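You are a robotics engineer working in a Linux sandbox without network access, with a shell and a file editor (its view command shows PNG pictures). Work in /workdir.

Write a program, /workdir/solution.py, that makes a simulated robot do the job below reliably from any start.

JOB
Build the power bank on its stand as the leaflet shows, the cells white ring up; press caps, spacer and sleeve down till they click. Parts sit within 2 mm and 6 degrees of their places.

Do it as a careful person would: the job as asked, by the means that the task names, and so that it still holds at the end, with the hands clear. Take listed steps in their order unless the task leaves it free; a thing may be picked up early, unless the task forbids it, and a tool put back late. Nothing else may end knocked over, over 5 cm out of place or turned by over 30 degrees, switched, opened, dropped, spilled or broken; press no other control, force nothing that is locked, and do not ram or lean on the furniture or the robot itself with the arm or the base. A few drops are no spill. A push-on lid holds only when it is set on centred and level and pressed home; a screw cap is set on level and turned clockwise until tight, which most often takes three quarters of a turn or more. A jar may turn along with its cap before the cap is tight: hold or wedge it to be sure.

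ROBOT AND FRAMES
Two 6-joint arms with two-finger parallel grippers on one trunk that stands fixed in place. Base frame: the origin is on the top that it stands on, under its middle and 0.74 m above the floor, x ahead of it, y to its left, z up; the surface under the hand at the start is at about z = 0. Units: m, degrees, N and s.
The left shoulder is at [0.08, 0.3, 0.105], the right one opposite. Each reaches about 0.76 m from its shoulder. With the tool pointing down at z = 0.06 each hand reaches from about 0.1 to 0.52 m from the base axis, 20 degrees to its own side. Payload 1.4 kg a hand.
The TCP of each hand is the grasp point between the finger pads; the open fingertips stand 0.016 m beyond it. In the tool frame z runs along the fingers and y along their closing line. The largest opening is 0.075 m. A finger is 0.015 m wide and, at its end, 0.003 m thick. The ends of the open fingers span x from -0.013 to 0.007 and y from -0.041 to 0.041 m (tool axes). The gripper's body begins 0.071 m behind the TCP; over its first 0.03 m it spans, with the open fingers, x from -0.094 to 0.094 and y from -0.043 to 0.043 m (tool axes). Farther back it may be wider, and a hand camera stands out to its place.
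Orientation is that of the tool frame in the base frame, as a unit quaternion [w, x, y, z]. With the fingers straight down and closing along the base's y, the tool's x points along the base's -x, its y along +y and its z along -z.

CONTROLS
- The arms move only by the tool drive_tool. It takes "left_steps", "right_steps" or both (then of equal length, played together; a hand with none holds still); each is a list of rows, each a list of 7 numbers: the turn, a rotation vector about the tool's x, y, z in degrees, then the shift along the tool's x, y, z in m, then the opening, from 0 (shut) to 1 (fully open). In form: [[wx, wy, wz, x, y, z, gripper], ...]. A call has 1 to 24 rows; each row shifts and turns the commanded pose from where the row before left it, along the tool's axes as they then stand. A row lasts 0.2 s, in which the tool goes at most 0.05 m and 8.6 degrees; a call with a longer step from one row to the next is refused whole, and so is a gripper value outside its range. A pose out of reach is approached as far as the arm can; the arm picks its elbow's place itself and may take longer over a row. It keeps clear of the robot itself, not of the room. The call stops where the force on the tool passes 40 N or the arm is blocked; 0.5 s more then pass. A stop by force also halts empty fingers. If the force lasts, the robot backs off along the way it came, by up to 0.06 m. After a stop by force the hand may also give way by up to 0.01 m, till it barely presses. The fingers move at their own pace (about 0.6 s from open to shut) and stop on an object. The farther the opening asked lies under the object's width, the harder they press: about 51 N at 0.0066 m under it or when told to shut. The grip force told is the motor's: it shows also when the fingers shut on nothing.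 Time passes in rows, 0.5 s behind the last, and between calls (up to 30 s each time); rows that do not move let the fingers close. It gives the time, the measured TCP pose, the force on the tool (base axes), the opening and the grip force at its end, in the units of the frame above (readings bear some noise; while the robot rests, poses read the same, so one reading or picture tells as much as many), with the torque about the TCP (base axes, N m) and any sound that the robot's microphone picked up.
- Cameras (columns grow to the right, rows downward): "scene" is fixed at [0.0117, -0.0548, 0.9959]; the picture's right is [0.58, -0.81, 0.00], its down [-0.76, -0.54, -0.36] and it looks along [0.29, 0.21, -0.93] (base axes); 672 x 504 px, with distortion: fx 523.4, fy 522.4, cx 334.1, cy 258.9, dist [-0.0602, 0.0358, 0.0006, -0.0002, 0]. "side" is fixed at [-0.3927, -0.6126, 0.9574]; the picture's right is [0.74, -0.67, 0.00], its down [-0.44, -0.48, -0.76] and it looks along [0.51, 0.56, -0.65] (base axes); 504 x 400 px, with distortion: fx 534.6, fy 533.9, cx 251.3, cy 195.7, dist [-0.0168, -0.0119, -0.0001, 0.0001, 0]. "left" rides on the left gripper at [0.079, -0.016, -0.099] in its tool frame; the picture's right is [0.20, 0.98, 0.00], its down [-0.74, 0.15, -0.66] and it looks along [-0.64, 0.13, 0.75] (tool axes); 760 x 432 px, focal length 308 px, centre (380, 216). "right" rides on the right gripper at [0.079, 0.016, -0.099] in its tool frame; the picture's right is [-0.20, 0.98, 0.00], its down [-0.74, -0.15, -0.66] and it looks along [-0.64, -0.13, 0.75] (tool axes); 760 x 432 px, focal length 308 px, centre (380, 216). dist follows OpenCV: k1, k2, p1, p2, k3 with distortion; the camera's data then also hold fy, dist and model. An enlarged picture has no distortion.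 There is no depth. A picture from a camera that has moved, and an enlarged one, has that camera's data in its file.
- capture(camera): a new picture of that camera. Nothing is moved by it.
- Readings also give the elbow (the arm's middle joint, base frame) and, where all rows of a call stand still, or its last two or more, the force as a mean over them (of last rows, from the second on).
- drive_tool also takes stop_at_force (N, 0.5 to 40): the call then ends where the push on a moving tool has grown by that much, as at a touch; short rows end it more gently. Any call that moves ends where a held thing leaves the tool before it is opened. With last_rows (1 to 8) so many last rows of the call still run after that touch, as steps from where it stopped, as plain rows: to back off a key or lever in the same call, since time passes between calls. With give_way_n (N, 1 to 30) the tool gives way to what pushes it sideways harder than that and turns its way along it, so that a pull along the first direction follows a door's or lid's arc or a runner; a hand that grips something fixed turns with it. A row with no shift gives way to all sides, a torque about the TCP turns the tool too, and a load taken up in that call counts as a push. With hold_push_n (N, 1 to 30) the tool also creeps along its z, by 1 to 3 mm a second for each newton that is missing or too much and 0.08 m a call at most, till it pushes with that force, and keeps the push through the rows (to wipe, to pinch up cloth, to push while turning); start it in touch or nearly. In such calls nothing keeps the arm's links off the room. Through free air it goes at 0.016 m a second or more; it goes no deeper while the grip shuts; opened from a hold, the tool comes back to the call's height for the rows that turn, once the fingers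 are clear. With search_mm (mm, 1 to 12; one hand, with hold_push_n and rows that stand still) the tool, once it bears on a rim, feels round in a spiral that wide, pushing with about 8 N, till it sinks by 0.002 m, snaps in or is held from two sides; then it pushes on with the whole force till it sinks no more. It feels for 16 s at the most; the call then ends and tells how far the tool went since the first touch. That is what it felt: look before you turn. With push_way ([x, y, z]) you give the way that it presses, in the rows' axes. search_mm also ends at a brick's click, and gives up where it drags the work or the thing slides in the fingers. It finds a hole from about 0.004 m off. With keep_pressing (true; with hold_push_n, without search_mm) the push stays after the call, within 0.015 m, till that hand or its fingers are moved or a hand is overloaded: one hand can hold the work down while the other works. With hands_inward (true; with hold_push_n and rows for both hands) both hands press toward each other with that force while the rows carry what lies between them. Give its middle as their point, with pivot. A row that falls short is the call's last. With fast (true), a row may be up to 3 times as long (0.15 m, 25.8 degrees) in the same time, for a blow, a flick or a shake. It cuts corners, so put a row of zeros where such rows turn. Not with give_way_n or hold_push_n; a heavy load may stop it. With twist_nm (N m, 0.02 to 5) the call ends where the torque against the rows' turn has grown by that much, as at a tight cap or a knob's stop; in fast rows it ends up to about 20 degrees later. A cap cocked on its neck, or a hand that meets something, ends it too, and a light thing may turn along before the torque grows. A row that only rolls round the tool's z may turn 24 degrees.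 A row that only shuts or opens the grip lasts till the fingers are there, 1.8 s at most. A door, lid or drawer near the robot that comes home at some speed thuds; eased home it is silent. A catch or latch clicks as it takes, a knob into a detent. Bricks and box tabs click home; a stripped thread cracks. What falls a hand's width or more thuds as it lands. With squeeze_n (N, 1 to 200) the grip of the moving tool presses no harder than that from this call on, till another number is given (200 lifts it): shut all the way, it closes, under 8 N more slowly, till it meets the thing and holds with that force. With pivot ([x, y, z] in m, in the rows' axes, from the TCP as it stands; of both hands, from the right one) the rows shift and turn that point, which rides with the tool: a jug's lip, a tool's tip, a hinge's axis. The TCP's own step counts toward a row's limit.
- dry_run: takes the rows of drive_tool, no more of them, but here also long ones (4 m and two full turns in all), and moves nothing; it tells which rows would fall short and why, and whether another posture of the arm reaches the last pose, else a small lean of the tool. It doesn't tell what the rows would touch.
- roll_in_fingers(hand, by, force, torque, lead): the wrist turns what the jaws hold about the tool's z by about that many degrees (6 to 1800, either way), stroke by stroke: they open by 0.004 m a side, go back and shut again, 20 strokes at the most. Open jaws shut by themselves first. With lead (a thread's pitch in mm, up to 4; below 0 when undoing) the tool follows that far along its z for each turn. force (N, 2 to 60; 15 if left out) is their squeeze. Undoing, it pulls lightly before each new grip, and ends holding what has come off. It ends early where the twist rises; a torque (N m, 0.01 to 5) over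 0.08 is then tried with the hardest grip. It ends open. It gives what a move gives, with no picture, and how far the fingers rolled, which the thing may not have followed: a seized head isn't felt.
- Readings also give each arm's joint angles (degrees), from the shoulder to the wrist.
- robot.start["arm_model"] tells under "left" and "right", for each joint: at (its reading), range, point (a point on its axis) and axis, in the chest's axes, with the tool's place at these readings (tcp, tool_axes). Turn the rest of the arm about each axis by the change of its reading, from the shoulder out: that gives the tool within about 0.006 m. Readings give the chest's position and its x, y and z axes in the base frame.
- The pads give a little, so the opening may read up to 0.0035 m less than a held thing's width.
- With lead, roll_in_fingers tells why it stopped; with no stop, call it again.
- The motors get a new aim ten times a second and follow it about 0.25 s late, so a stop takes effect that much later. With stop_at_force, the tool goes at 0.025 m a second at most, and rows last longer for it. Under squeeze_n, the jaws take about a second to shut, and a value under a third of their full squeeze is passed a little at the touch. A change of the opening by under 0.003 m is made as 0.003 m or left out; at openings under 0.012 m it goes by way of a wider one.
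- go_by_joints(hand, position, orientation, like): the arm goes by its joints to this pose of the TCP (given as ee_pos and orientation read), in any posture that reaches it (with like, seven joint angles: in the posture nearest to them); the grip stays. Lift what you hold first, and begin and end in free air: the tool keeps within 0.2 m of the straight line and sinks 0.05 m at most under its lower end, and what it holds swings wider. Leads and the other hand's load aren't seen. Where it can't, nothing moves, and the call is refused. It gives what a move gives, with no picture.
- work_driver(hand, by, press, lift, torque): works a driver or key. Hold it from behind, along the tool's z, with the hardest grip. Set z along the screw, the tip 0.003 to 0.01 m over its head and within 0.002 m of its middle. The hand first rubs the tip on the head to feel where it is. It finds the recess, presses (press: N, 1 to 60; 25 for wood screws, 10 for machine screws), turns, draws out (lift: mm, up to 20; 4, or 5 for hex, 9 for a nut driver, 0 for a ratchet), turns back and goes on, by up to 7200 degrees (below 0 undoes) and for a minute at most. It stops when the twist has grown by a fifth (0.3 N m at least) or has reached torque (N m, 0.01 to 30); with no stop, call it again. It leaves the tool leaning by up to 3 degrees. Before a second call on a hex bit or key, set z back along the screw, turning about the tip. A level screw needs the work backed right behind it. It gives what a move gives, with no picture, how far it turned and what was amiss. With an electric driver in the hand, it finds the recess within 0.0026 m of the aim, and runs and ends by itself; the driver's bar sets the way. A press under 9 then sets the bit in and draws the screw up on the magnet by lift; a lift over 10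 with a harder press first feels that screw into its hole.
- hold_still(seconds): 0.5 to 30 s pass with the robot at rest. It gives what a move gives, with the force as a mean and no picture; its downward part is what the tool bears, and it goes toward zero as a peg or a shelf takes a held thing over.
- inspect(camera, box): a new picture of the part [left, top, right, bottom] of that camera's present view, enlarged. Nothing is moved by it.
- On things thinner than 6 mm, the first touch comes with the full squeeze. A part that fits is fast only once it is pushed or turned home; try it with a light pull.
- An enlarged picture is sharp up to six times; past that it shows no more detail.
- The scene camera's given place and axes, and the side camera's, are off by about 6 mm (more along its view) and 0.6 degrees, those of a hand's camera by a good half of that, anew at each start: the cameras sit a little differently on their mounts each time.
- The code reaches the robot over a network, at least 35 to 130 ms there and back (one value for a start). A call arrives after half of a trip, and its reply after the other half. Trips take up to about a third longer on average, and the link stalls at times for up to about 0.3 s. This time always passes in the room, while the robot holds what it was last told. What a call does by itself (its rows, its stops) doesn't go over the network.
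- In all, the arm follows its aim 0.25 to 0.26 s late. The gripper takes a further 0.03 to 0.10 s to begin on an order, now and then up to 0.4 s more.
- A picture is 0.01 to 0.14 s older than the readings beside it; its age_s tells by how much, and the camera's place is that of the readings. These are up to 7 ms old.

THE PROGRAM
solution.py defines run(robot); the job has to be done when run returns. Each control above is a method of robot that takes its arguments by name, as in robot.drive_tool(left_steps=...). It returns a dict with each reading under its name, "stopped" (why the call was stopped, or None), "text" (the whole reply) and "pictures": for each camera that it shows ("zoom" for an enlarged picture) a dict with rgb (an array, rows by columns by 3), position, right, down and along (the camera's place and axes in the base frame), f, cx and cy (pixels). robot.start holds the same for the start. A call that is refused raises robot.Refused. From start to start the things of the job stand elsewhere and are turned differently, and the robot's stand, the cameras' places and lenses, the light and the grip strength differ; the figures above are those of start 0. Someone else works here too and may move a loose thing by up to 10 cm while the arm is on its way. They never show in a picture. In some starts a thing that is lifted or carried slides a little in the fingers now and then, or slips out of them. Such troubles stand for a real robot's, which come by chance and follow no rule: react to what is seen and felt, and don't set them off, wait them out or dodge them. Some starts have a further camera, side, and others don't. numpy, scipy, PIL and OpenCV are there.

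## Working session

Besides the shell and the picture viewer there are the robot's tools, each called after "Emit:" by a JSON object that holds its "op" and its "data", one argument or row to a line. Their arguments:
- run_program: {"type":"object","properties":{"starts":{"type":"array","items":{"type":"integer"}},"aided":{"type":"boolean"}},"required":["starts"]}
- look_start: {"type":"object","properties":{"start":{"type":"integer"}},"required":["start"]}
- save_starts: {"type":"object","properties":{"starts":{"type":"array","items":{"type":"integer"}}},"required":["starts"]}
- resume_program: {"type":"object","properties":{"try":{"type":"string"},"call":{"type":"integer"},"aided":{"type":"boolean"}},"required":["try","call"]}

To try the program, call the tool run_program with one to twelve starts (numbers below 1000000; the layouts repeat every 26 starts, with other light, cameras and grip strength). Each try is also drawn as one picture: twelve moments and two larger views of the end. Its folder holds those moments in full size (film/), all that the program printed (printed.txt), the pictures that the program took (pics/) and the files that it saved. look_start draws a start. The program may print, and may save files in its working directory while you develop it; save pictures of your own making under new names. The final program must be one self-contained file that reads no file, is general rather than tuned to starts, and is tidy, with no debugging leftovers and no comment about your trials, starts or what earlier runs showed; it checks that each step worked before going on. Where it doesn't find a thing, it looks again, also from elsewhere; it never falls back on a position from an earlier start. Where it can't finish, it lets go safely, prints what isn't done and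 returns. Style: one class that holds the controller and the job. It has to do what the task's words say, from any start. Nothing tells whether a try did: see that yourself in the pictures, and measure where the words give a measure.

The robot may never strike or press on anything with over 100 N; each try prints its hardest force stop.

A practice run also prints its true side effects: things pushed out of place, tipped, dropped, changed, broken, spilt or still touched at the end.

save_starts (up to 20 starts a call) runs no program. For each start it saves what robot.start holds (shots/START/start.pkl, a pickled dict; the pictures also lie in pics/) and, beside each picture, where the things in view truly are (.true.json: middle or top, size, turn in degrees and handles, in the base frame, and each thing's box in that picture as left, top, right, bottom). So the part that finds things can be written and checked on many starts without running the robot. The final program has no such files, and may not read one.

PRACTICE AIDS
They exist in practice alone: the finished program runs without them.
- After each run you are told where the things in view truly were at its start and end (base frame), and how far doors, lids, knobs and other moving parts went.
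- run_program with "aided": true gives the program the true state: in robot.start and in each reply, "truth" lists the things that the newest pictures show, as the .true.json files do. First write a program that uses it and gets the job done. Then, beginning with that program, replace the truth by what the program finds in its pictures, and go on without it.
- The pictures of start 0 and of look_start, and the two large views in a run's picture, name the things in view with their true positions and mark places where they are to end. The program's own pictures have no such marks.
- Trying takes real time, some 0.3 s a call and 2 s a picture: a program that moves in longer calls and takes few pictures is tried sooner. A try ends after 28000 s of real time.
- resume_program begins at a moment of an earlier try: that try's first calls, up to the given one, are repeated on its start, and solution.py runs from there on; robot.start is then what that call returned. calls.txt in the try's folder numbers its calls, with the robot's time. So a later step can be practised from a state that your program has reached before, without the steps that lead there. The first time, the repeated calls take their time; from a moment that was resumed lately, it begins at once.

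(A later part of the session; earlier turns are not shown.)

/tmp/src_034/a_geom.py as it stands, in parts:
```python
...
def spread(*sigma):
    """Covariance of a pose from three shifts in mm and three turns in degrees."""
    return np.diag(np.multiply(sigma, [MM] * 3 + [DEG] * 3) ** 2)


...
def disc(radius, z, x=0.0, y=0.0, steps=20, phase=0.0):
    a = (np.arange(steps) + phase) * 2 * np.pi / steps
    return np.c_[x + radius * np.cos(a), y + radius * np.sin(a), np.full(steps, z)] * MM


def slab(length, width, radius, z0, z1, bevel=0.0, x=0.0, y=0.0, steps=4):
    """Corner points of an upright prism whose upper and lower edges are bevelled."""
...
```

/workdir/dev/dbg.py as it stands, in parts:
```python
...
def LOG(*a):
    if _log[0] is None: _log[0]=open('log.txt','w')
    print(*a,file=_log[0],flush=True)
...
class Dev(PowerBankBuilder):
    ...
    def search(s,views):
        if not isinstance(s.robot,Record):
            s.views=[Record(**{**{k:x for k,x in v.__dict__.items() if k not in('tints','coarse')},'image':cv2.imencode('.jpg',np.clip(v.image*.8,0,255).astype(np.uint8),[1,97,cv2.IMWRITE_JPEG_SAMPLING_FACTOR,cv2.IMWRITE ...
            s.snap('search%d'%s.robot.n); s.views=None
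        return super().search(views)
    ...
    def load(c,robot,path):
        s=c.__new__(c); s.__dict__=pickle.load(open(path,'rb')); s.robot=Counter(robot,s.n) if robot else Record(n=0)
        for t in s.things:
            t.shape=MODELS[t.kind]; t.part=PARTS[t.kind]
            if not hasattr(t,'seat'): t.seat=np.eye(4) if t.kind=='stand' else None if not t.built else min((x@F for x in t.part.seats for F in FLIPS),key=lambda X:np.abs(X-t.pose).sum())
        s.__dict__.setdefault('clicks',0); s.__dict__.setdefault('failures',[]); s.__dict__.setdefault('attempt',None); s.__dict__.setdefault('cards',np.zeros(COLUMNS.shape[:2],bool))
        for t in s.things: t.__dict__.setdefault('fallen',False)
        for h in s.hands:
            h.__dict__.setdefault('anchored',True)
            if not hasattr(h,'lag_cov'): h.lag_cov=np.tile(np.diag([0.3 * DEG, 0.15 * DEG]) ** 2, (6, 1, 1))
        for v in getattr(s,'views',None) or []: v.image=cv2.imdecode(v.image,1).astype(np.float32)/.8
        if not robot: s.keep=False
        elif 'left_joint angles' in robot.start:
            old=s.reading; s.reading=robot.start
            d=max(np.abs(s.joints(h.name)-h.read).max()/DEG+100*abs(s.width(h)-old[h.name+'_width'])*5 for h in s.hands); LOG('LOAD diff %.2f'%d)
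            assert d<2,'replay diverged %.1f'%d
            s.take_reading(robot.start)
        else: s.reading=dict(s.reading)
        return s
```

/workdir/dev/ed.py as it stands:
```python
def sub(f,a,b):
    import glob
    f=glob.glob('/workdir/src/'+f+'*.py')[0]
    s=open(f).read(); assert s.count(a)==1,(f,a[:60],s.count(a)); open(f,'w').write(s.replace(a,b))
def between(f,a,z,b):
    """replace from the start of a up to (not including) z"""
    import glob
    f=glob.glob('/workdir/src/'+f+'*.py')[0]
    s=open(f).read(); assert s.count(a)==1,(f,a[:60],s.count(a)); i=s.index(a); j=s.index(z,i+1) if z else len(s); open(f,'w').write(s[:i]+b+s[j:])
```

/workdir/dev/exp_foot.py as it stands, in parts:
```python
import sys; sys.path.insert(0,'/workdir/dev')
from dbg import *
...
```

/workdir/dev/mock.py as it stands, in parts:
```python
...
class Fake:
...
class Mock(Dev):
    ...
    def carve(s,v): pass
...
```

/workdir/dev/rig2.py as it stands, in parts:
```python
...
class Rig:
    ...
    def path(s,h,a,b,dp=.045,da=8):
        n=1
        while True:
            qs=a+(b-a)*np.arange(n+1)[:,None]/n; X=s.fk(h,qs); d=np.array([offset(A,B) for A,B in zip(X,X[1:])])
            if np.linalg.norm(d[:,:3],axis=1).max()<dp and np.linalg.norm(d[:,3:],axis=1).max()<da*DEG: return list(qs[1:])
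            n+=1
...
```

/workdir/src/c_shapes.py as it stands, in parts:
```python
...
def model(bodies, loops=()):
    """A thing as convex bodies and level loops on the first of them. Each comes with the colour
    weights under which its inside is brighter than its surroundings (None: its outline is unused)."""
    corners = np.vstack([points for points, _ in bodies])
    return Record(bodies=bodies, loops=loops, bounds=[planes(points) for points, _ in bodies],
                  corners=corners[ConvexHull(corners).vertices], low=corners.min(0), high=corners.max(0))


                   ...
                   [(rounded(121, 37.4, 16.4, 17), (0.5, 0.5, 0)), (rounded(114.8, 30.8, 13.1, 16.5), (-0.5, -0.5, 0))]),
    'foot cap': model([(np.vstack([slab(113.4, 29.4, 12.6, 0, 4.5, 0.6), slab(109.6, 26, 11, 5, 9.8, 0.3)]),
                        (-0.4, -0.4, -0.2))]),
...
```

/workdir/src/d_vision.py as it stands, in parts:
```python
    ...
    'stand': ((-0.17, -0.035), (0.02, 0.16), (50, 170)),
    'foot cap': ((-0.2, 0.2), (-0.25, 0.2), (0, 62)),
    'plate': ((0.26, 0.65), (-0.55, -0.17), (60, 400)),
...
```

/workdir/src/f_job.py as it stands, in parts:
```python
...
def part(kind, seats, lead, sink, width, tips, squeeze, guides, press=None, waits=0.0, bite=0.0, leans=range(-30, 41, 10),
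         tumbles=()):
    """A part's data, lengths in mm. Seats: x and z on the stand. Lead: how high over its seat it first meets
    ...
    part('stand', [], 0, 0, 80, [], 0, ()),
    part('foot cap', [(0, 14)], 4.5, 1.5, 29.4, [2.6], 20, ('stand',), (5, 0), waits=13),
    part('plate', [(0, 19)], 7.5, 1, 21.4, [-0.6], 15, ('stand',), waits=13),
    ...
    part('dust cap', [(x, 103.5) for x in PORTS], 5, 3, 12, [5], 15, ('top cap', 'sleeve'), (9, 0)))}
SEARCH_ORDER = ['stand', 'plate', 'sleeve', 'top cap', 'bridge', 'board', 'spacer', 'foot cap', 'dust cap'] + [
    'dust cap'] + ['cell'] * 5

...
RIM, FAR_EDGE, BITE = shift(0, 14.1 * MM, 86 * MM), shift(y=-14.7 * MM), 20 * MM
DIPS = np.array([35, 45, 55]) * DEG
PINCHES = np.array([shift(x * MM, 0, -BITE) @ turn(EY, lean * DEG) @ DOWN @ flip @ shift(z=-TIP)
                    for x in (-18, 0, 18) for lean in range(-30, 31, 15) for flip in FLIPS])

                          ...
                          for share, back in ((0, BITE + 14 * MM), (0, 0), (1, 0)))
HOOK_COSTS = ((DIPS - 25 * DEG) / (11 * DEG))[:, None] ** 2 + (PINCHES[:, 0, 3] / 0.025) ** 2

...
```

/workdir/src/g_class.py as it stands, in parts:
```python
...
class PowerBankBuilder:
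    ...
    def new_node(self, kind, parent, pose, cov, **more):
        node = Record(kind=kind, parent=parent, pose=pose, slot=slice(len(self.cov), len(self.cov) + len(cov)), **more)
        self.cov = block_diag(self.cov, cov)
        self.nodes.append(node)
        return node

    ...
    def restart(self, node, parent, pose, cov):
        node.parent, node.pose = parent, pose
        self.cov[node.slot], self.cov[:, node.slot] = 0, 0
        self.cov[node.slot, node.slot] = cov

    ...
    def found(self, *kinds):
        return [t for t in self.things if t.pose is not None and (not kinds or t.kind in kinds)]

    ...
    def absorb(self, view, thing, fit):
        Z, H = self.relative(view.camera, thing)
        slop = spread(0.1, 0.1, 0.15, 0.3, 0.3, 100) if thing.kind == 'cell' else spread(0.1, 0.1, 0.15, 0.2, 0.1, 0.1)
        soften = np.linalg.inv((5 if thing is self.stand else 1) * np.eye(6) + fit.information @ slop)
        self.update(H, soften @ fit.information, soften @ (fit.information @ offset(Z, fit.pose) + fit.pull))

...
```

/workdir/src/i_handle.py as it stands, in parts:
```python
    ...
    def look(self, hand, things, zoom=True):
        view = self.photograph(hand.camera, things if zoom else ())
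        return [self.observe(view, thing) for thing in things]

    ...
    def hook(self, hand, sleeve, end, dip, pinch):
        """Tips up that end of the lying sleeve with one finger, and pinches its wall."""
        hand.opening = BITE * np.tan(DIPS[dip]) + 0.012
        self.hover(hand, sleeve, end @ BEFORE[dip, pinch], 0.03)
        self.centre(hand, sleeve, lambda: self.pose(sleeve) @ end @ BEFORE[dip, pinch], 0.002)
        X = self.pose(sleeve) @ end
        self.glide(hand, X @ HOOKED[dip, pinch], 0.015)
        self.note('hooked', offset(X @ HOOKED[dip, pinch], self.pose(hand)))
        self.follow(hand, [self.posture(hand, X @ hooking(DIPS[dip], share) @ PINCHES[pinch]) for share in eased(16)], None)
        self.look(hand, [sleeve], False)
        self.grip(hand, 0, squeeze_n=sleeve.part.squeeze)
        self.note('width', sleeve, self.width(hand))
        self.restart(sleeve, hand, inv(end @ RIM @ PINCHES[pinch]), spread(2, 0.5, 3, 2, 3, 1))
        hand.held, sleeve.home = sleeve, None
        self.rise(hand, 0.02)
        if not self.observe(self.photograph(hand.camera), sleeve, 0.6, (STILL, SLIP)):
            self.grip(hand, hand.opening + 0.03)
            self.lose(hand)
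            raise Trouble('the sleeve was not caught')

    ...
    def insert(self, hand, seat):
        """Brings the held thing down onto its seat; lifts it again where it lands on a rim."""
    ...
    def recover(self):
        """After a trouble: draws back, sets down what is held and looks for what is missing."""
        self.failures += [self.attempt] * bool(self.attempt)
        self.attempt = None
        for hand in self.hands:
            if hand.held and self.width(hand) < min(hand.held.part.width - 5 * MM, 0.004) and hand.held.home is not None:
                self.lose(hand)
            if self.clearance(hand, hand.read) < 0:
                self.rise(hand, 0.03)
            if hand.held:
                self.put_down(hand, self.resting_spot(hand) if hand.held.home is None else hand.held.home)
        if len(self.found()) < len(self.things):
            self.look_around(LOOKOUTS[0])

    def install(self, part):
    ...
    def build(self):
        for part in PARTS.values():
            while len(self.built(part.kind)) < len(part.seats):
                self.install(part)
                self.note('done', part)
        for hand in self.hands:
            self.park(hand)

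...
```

View /workdir/v/a.png

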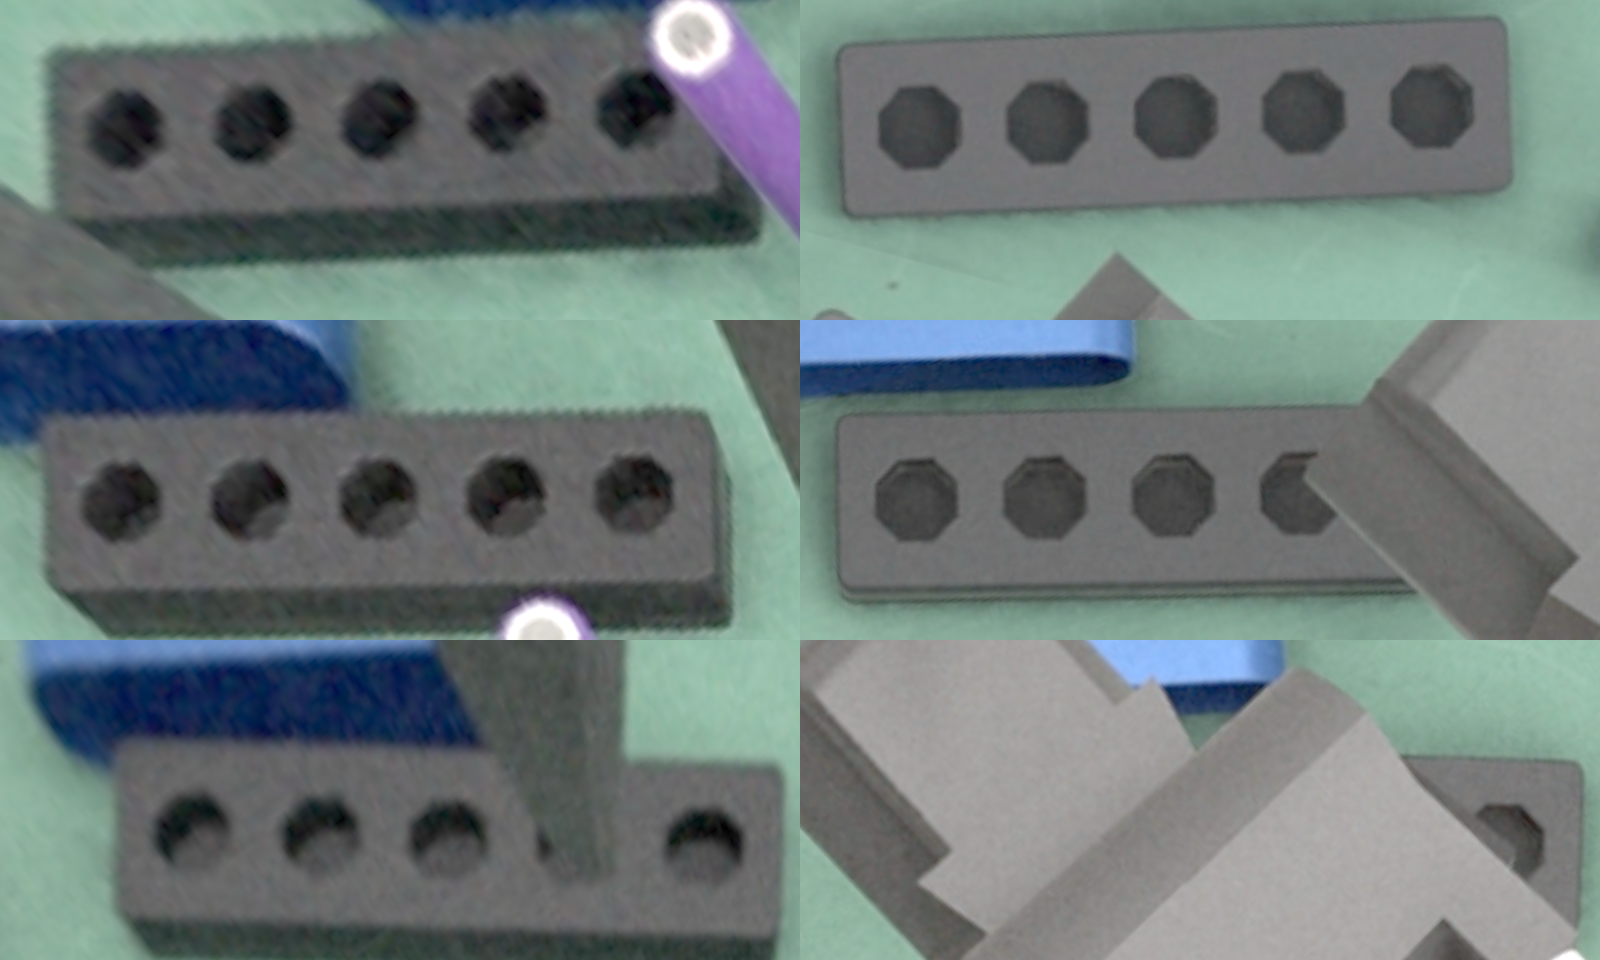

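```bash
cd /workdir; export OMP_NUM_THREADS=1; cat > /tmp/e.py <<'E'
import sys; sys.path.insert(0,'/workdir/dev')
from ed import *
sub('c',"""    'foot cap': model(""","""    'holder': model([(slab(167.4, 43, 3, 0, 16), DARK)], [(disc(11, 16, x, steps=8, phase=0.5), DARK) for x in ROW * 32 / 21]),
    'foot cap': model(""")
sub('d',"""    'foot cap': ((""","""    'holder': ((-0.12, 0.12), (-0.12, 0.12), (0, 80)),
    'foot cap': ((""")
sub('f',"""    part('foot cap',""","""    part('holder', [], 0, 0, 43, [], 0, ()),
    part('foot cap',""")
sub('f',"""'spacer', 'foot cap', 'dust cap'] + [
    'dust cap'] + ['cell'] * 5""","""'spacer', 'holder', 'foot cap',
                *['dust cap'] * 2, *['cell'] * 5]""")
sub('f',"DIPS = np.array([35, 45, 55]) * DEG","DIPS = np.array([28, 35, 42]) * DEG")
sub('f',"for x in (-18, 0, 18) for lean in range(-30, 31, 15)","for x in (-22, 0, 22) for lean in range(-45, 46, 15)")
sub('f',"HOOK_COSTS = ((DIPS - 25 * DEG) / (11 * DEG))[:, None] ** 2 + (PINCHES[:, 0, 3] / 0.025) ** 2","HOOK_COSTS = np.array([[-6], [-4], [4]]) + (PINCHES[:, 0, 3] / 0.025) ** 2")
sub('g',"(5 if thing is self.stand else 1)","(5 if thing.kind in ('stand', 'holder') else 1)")
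sub('i',"if len(self.found()) < len(self.things):","if any(t.pose is None and t.part.seats for t in self.things):")
sub('i',"        self.look(hand, [sleeve], False)\n","")
E
python3 /tmp/e.py; python3 - <<'E'
s=open('/workdir/dev/dbg.py').read()
s=s.replace("        s.__dict__.setdefault('clicks',0);","""        if not any(t.kind=='holder' for t in s.things): s.things.insert(7,s.new_node('holder',None,None,np.eye(6),shape=MODELS['holder'],part=PARTS['holder'],seat=None,fallen=False))
        s.__dict__.setdefault('clicks',0);""")
open('/workdir/dev/dbg.py','w').write(s)
E
cat > dev/mk.py <<'E'
"""mk.py RUN [from-part] : redo the survey from saved views with the present code, then mock the build"""
from mock import *
def resurvey(run):
    d='/workdir/runs/'+run; b=Dev.load(None,sorted(glob.glob(d+'/state_search*.pkl'),key=os.path.getmtime)[0]); V=b.views; b.search(V)
    for v in V: b.carve(v)
    b.views=None; b.__class__=Mock; b.robot=Fake(b); return b
def skip(b,upto):
    for p in PARTS.values():
        if p.kind==upto: break
        for t,seat in zip([t for t in b.things if t.kind==p.kind],p.seats): b.restart(t,b.stand,seat,spread(*[.3]*6)); t.seat=seat
if __name__=='__main__':
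    for run in sys.argv[2:]:
        LOG('==',run); b=resurvey(run); skip(b,sys.argv[1])
        try: b.install(PARTS[sys.argv[1]]) if sys.argv[1]=='sleeve' else b.build()
        except Trouble as e: print(e)
E
time python3 dev/mk.py sleeve 035_start4 035_start9 035_start17 035_start1; grep -E "==|holder.*OK|HOOK|turning|PLAN|TROUBLE|OUT|route [a-z]* -" /tmp/mock.log | cut -c1-100
```

```text
== 035_start4
0 adopt holder kept f307 OK m0.99 s0.79 [0.0 0.0 0.0 0.0 0.0 0.0]
0 observe holder scene f1923 OK m0.63 s1.00 [-0.5 -0.3 1.2 0.2 0.1 0.0]
0 observe holder kept f307 OK m0.99 s1.00 [0.0 -0.2 0.2 0.1 0.1 0.1]
0 observe holder kept f307 OK m0.83 s0.96 [0.4 -3.2 -1.3 0.3 -0.1 0.4]
0 observe holder scene f1923 OK m0.68 s1.00 [-0.5 -0.1 1.2 0.3 0.1 -0.0]
0 observe holder kept f307 OK m0.90 s0.19 [-0.5 -0.7 0.3 -0.0 -0.0 0.2]
0 observe holder scene f1923 OK m0.65 s1.00 [-0.7 -0.2 0.8 0.2 0.1 -0.2]
0 observe holder kept f307 OK m0.91 s0.85 [-0.7 -0.4 -0.4 0.1 0.1 -0.2]
0 observe holder scene f1923 OK m0.69 s1.00 [-0.5 -0.0 0.8 0.3 0.1 -0.2]
3 HOOK 0 0 1 20 6.68 541.53
22 PLAN sleeve [110 520 0] left lean 10 z 62 cost 0.4 seat 0/-1
== 035_start9
0 adopt holder scene f1480 OK m0.80 s1.00 [0.0 0.0 0.0 0.0 0.0 0.0]
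0 observe holder kept f307 OK m0.75 s0.27 [0.3 -0.1 -0.5 0.1 0.1 -0.1]
0 observe holder kept f307 OK m0.89 s0.70 [-4.1 3.8 2.8 0.0 -1.0 0.2]
0 observe holder kept f307 OK m0.88 s0.73 [0.3 -0.4 0.1 0.1 0.2 -0.0]
0 observe holder kept f307 OK m0.85 s1.00 [-2.0 0.5 1.0 0.1 -0.1 -0.1]
0 observe holder kept f307 OK m0.75 s0.27 [0.5 -0.1 -0.6 0.0 0.2 -0.1]
3 HOOK 1 0 1 4 16.85 528.92
13 turning [359 93 15] 6.84
22 HOOK 0 0 0 25 3.18 14.68
38 PLAN sleeve [260 460 0] left lean 0 z 48 cost 0.3 seat 0/-1
== 035_start17
0 adopt holder scene f1455 OK m0.81 s1.00 [0.0 0.0 0.0 0.0 0.0 0.0]
0 observe holder kept f307 OK m0.72 s0.33 [-0.2 0.2 0.6 0.1 -0.1 -0.1]
0 observe holder kept f307 OK m0.84 s0.88 [-0.3 -0.2 0.5 0.0 0.1 0.1]
0 observe holder kept f307 OK m0.82 s0.84 [0.5 -1.3 -0.5 0.1 0.4 0.1]
0 observe holder kept f307 OK m0.72 s0.33 [0.2 -0.1 -0.3 0.1 0.1 -0.1]
0 observe holder kept f307 OK m0.84 s0.88 [-0.4 0.1 -0.2 0.0 -0.0 -0.0]
3 HOOK 0 1 1 21 5.49 539.99
21 PLAN sleeve [170 -20 0] left lean 10 z 48 cost 0.6 seat 0/-1
== 035_start1
0 adopt holder scene f1581 OK m1.00 s1.00 [0.0 0.0 0.0 0.0 0.0 0.0]
0 observe holder kept f307 OK m1.00 s0.45 [0.9 -0.7 -1.9 0.2 -0.0 -0.0]
0 observe holder kept f307 OK m0.97 s0.73 [-3.9 -1.4 -0.8 0.0 -0.0 -0.4]
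0 observe holder kept f307 OK m0.91 s1.00 [0.4 -0.4 -0.2 0.2 0.0 -0.1]
0 observe holder kept f307 OK m0.89 s1.00 [-0.2 -0.2 -0.9 0.3 -0.2 -0.1]
0 observe holder scene f1581 OK m0.73 s1.00 [0.0 0.3 0.7 -0.1 -0.0 0.0]
0 observe holder scene f1581 OK m0.67 s1.00 [0.1 0.2 0.5 -0.0 -0.0 0.0]
3 HOOK 1 0 0 21 15.10 21.38
13 turning [209 -103 15] 5.30
23 HOOK 0 1 0 18 2.24 15.07
41 PLAN sleeve [140 100 0] left lean 10 z 48 cost 0.4 seat 0/-1
real	1m24.677s
user	1m25.286s
sys	0m1.234s
```

```bash
cd /workdir; ls; ls src dev; wc -l src/*.py; cat /tmp/sol_full.py
```

```text
dev
pics
runs
shots
solution.py
src
start0
v
dev:
__pycache__
ana.py
cam.py
dbg.py
ed.py
edges.py
exp_foot.py
fit0.py
kin.py
lg.sh
lib.py
mk.py
mock.py
mont.py
mv.py
ref2.py
refine.py
resurvey.py
rig.py
rig2.py
shapes0.py
show.py
steps.py
survey.py
tr.py

src:
a_geom.py
b_arm.py
c_shapes.py
d_vision.py
e_room.py
f_job.py
g_class.py
h_plan.py
i_handle.py
  129 src/a_geom.py
   68 src/b_arm.py
   49 src/c_shapes.py
  295 src/d_vision.py
   84 src/e_room.py
  123 src/f_job.py
  511 src/g_class.py
  134 src/h_plan.py
  383 src/i_handle.py
 1776 total
import sys; sys.path.insert(0,'/workdir/dev')
from dbg import *
def run(robot):
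    b=Dev(robot); b.survey(); b.snap('survey')
    try: b.build()
    except Trouble as e: print(e)
```

```bash
cd /workdir; cat src/a_geom.py src/b_arm.py src/c_shapes.py
```

```text
"""Builds the power bank on its stand with two soft, camera-guided arms."""
import itertools
from types import SimpleNamespace as Record

import cv2
import numpy as np
from scipy.linalg import block_diag
from scipy.ndimage import binary_opening, distance_transform_edt, grey_opening, map_coordinates
from scipy.spatial import ConvexHull
from scipy.spatial.transform import Rotation

MM = 1e-3
DEG = np.pi / 180
EX, EY, EZ = np.eye(3)


# ---------------------------------------------------------------- rigid motions

def rot(v):
    """Rotation matrix of a rotation vector."""
    return cv2.Rodrigues(np.asarray(v, float))[0]


def rotvec(R):
    return Rotation.from_matrix(R).as_rotvec()


def frame(R=None, p=None):
    X = np.eye(4)
    if R is not None:
        X[:3, :3] = R
    if p is not None:
        X[:3, 3] = p
    return X


def shift(x=0.0, y=0.0, z=0.0):
    return frame(p=(x, y, z))


def turn(axis, angle):
    return frame(rot(axis * angle))


def flat(x, y, z, yaw):
    return frame(rot(EZ * yaw), (x, y, z))


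def inv(X):
    return frame(X[:3, :3].T, -X[:3, :3].T @ X[:3, 3])


def apply(X, points):
    return np.asarray(points) @ X[:3, :3].T + X[:3, 3]


def nudge(X, d):
    """X shifted by d[:3] and turned by d[3:], both along its own axes."""
    return X @ frame(rot(d[3:]), d[:3])


def offset(A, B):
    """The d for which nudge(A, d) is B."""
    D = inv(A) @ B
    return np.r_[D[:3, 3], rotvec(D[:3, :3])]


def adjoint(X):
    """Carries a small shift and turn from the axes of X to those that X is given in."""
    R, p = X[:3, :3], X[:3, 3]
    return np.block([[R, np.cross(p, R.T).T], [np.zeros((3, 3)), R]])


def spread(*sigma):
    """Covariance of a pose from three shifts in mm and three turns in degrees."""
    return np.diag(np.multiply(sigma, [MM] * 3 + [DEG] * 3) ** 2)


def yaw_of(X):
    return np.arctan2(X[1, 0], X[0, 0])


def tilt_of(X):
    return np.arccos(np.clip(X[2, 2], -1, 1))


def unit(v):
    return v / np.maximum(np.linalg.norm(v, axis=-1, keepdims=True), 1e-12)


# ---------------------------------------------------------------- shapes (given in mm)

def rounded(length, width, radius, z, x=0.0, y=0.0, steps=4):
    """Level outline of a rectangle with rounded corners."""
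    points = []
    for k, (sx, sy) in enumerate(((1, 1), (-1, 1), (-1, -1), (1, -1))):
        a = (k + np.linspace(0, 1, steps + 1)) * np.pi / 2
        points.append(np.c_[x + sx * (length / 2 - radius) + radius * np.cos(a),
                            y + sy * (width / 2 - radius) + radius * np.sin(a), np.full(len(a), z)])
    return np.vstack(points) * MM


def disc(radius, z, x=0.0, y=0.0, steps=20, phase=0.0):
    a = (np.arange(steps) + phase) * 2 * np.pi / steps
    return np.c_[x + radius * np.cos(a), y + radius * np.sin(a), np.full(steps, z)] * MM


def slab(length, width, radius, z0, z1, bevel=0.0, x=0.0, y=0.0, steps=4):
    """Corner points of an upright prism whose upper and lower edges are bevelled."""
    rings = [(0, z0 + bevel), (0, z1 - bevel)]
    if bevel:
        rings += [(0.3 * bevel, z0 + 0.3 * bevel), (0.3 * bevel, z1 - 0.3 * bevel), (bevel, z0), (bevel, z1)]
    return np.vstack([rounded(length - 2 * d, width - 2 * d, max(radius - d, 0.01), z, x, y, steps)
                      for d, z in rings])


def planes(points):
    """Bounding planes (outward normal, offset) of the convex hull of the points."""
    return np.unique(ConvexHull(points).equations.round(5), axis=0)


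def hidden(eye, points, bounds, margin):
    """Which points lie behind or in a convex body, grown by the margin, as seen from the eye."""
    start = bounds[:, :3] @ eye + bounds[:, 3] - margin
    rate = (points - eye) @ bounds[:, :3].T
    t = -start / np.where(np.abs(rate) < 1e-12, 1e-12, rate)
    enter = np.where(rate < 0, t, 0).max(axis=1)
    leave = np.where(rate >= 0, t, 1).min(axis=1)
    return enter < np.minimum(leave, 1)


# ---------------------------------------------------------------- the arms

UPPER_ARM, FOREARM, WRIST_LINK = 0.264, np.array([0.245, 0.0, 0.06]), 0.074
SHOULDER = np.array([0.02, 0.0, 0.1051])
WRIST_TO_TCP = np.array([0.044, 0.0, 0.1662])
TOOL_AT_ZERO = np.array([[0.0, 0.0, 1.0], [0.0, 1.0, 0.0], [-1.0, 0.0, 0.0]])
BASES = {'left': np.array([0.06, 0.3, 0.0]), 'right': np.array([0.06, -0.3, 0.0])}
LIMITS = np.array([[-145, -86, -84, -87, -86, -116], [145, 115, 82, 87, 86, 116]]) * DEG


def about(axis, angle):
    """Rotation matrices about the x (0), y (1) or z (2) axis for an array of angles."""
    R = np.zeros(np.shape(angle) + (3, 3))
    i, j = (axis + 1) % 3, (axis + 2) % 3
    R[..., axis, axis] = 1
    R[..., i, i] = R[..., j, j] = np.cos(angle)
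    R[..., j, i] = np.sin(angle)
    R[..., i, j] = -R[..., j, i]
    return R


def chain(base, q):
    """Tool poses and the shoulder, elbow, forearm end and wrist points for arrays of joint angles."""
    q = np.asarray(q)
    R = about(2, q[..., 0])
    joints = [base + R @ SHOULDER]
    for k, link in ((1, EZ * UPPER_ARM), (2, FOREARM), (3, EX * WRIST_LINK)):
        R = R @ about(1, q[..., k])
        joints.append(joints[-1] + R @ link)
    R = R @ about(2, q[..., 4]) @ about(0, q[..., 5]) @ TOOL_AT_ZERO
    X = np.zeros(q.shape[:-1] + (4, 4))
    X[..., :3, :3], X[..., :3, 3], X[..., 3, 3] = R, joints[-1] + R @ WRIST_TO_TCP, 1
    return X, np.stack(joints, -2)


def forward(base, q):
    return chain(base, q)[0]


def inverse(base, X):
    """Joint angles (elbow up) for arrays of tool poses; NaN where the arm is too short."""
    R = X[..., :3, :3]
    w = X[..., :3, 3] - R @ WRIST_TO_TCP - base
    q1 = np.arctan2(w[..., 1], w[..., 0])
    M = about(2, -q1) @ R @ TOOL_AT_ZERO.T
    pitch = np.arctan2(-M[..., 2, 0], M[..., 0, 0])
    a = np.hypot(w[..., 0], w[..., 1]) - WRIST_LINK * np.cos(pitch) - SHOULDER[0]
    b = w[..., 2] + WRIST_LINK * np.sin(pitch) - SHOULDER[2]
    fore = np.linalg.norm(FOREARM)
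    c = (a * a + b * b - UPPER_ARM ** 2 - fore ** 2) / (2 * UPPER_ARM * fore)
    bend = np.arccos(np.where(np.abs(c) < 0.98, c, np.nan))
    q2 = np.arctan2(a, b) - np.arctan2(fore * np.sin(bend), UPPER_ARM + fore * np.cos(bend))
    q3 = bend - np.arctan2(FOREARM[0], FOREARM[2])
    return np.stack([q1, q2, q3, pitch - q2 - q3, np.arcsin(np.clip(M[..., 1, 0], -1, 1)),
                     np.arctan2(-M[..., 1, 2], M[..., 1, 1])], -1)


def slack(q):
    """Distance of the joint angles from their nearest limit; negative where they are out of reach."""
    return np.nan_to_num(np.minimum(q - LIMITS[0], LIMITS[1] - q).min(-1), nan=-1.0)


def jacobian(base, q):
    """Motion of the tool along and about its own axes for each joint."""
    X = forward(base, np.vstack([q, q + 1e-5 * np.eye(6)]))
    return np.array([offset(X[0], Y) for Y in X[1:]]).T / 1e-5


# ---------------------------------------------------------------- the parts

def model(bodies, loops=()):
    """A thing as convex bodies and level loops on the first of them. Each comes with the colour
    weights under which its inside is brighter than its surroundings (None: its outline is unused)."""
    corners = np.vstack([points for points, _ in bodies])
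    return Record(bodies=bodies, loops=loops, bounds=[planes(points) for points, _ in bodies],
                  corners=corners[ConvexHull(corners).vertices], low=corners.min(0), high=corners.max(0))


def jaws(width):
    """Both fingers in the tool's axes."""
    tip = [(5.8, 0, 16), (-4.6, 0, 16), (7, 1.7, 15.4), (6.8, 2.73, 15), (-4.6, 2, 15.4),
           (5, 0, -3), (-21.3, 0, -3), (6.8, 5.9, -3), (-19, 4, -3)]
    root = [(7.5, 0, -2), (-21, 0, -2), (7.5, 6.5, -2), (-21, 6.5, -2), (-55, 0, -32),
            (7.5, 0, -57), (-95, 0, -45), (-95, 30, -45), (7.5, 31, -45), (7.5, 31, -57)]
    return model([((np.array(points) * MM + EY * (width / 2 + 0.18 * MM)) * [1, side, 1], weights)
                  for points, weights in ((tip, DARK), (root, None)) for side in (1, -1)])


DARK, LIGHT = (-0.25, -0.45, -0.3), (0.7, -0.1, 0.4)
ROW = np.arange(-2, 3) * 21.0
PINS, PORTS = (-47.0, 47.0), (-26.0, 26.0)
MODELS = {
    'stand': model([(slab(150.1, 80.1, 5.4, 13.4, 13.8), (-0.1, -0.9, 1))],
                   [(rounded(121, 37.4, 16.4, 17), (0.5, 0.5, 0)), (rounded(114.8, 30.8, 13.1, 16.5), (-0.5, -0.5, 0))]),
    'holder': model([(slab(167.4, 43, 3, 0, 16), DARK)], [(disc(11, 16, x, steps=8, phase=0.5), DARK) for x in ROW * 32 / 21]),
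    'foot cap': model([(np.vstack([slab(113.4, 29.4, 12.6, 0, 4.5, 0.6), slab(109.6, 26, 11, 5, 9.8, 0.3)]),
                        (-0.4, -0.4, -0.2))]),
    'plate': model([(slab(105.2, 21.4, 8.8, 0, 1.2), (1, -0.6, -0.4))] +
                   [(np.vstack([disc(5.8, 1.2, x), disc(5.2, 3, x)]), (-0.9, 0.1, 0.8)) for x in ROW]),
    'spacer': model([(slab(106.2, 22.2, 8.9, 0, 22, 0.25, steps=3), LIGHT)],
                    [(disc(9.8, 22, x, steps=12, phase=0.5), DARK) for x in ROW]),
    'cell': model([(np.vstack([disc(8.7, 0), disc(9.2, 0.5), disc(9.2, 63.4), disc(8.9, 63.8)]), (0.5, -1, 0.6)),
                   (np.vstack([disc(4.1, 64), disc(4.1, 65)]), None)], [(disc(7.33, 64.2), (0, 1, 0))]),
    'bridge': model([(slab(109.6, 25.4, 10.7, 0, 10.3, 1), (1, -1, 0))],
                    [(rounded(6.2, 12.2, 1, 10.4, x), (0, 0.5, 0.5)) for x in ROW]),
    'board': model([(slab(101.8, 18.5, 5.8, 0, 1.6), (-1, 0.7, -0.2))] +
                   [(slab(14.2, 6.6, 0.3, 1.6, 10.2, 0, x, steps=1), (1, -0.8, 0)) for x in PORTS],
                   [(disc(1.85, 1.6, x), (1, -0.6, 0)) for x in PINS]),
    'sleeve': model([(slab(113.4, 29.4, 12.6, 0, 86), (-0.4, -0.6, 1))] +
                    [(slab(60.4, 0.1, 0.01, 35.7, 54, y=y, steps=1), (0.6, 0, -0.6)) for y in (-14.65, 14.65)],
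                    [(rounded(111, 27, 11.4, z), DARK) for z in (0, 86)]),
    'top cap': model([(slab(113.4, 29.4, 12.6, 3.2, 7, 0.45), LIGHT), (slab(109.6, 26, 11, 0, 3.2), None)],
                     [(rounded(15.4, 7.4, 0.1, 7, x, steps=1), DARK) for x in PORTS] + [(disc(4.5, 7.5), DARK)]),
    'dust cap': model([(slab(20, 12, 2.6, 5, 9, 0.4), (1, -0.4, -0.6)), (slab(13.7, 6, 0.5, 0, 5), (1, -0.4, -0.6))]),
}
```

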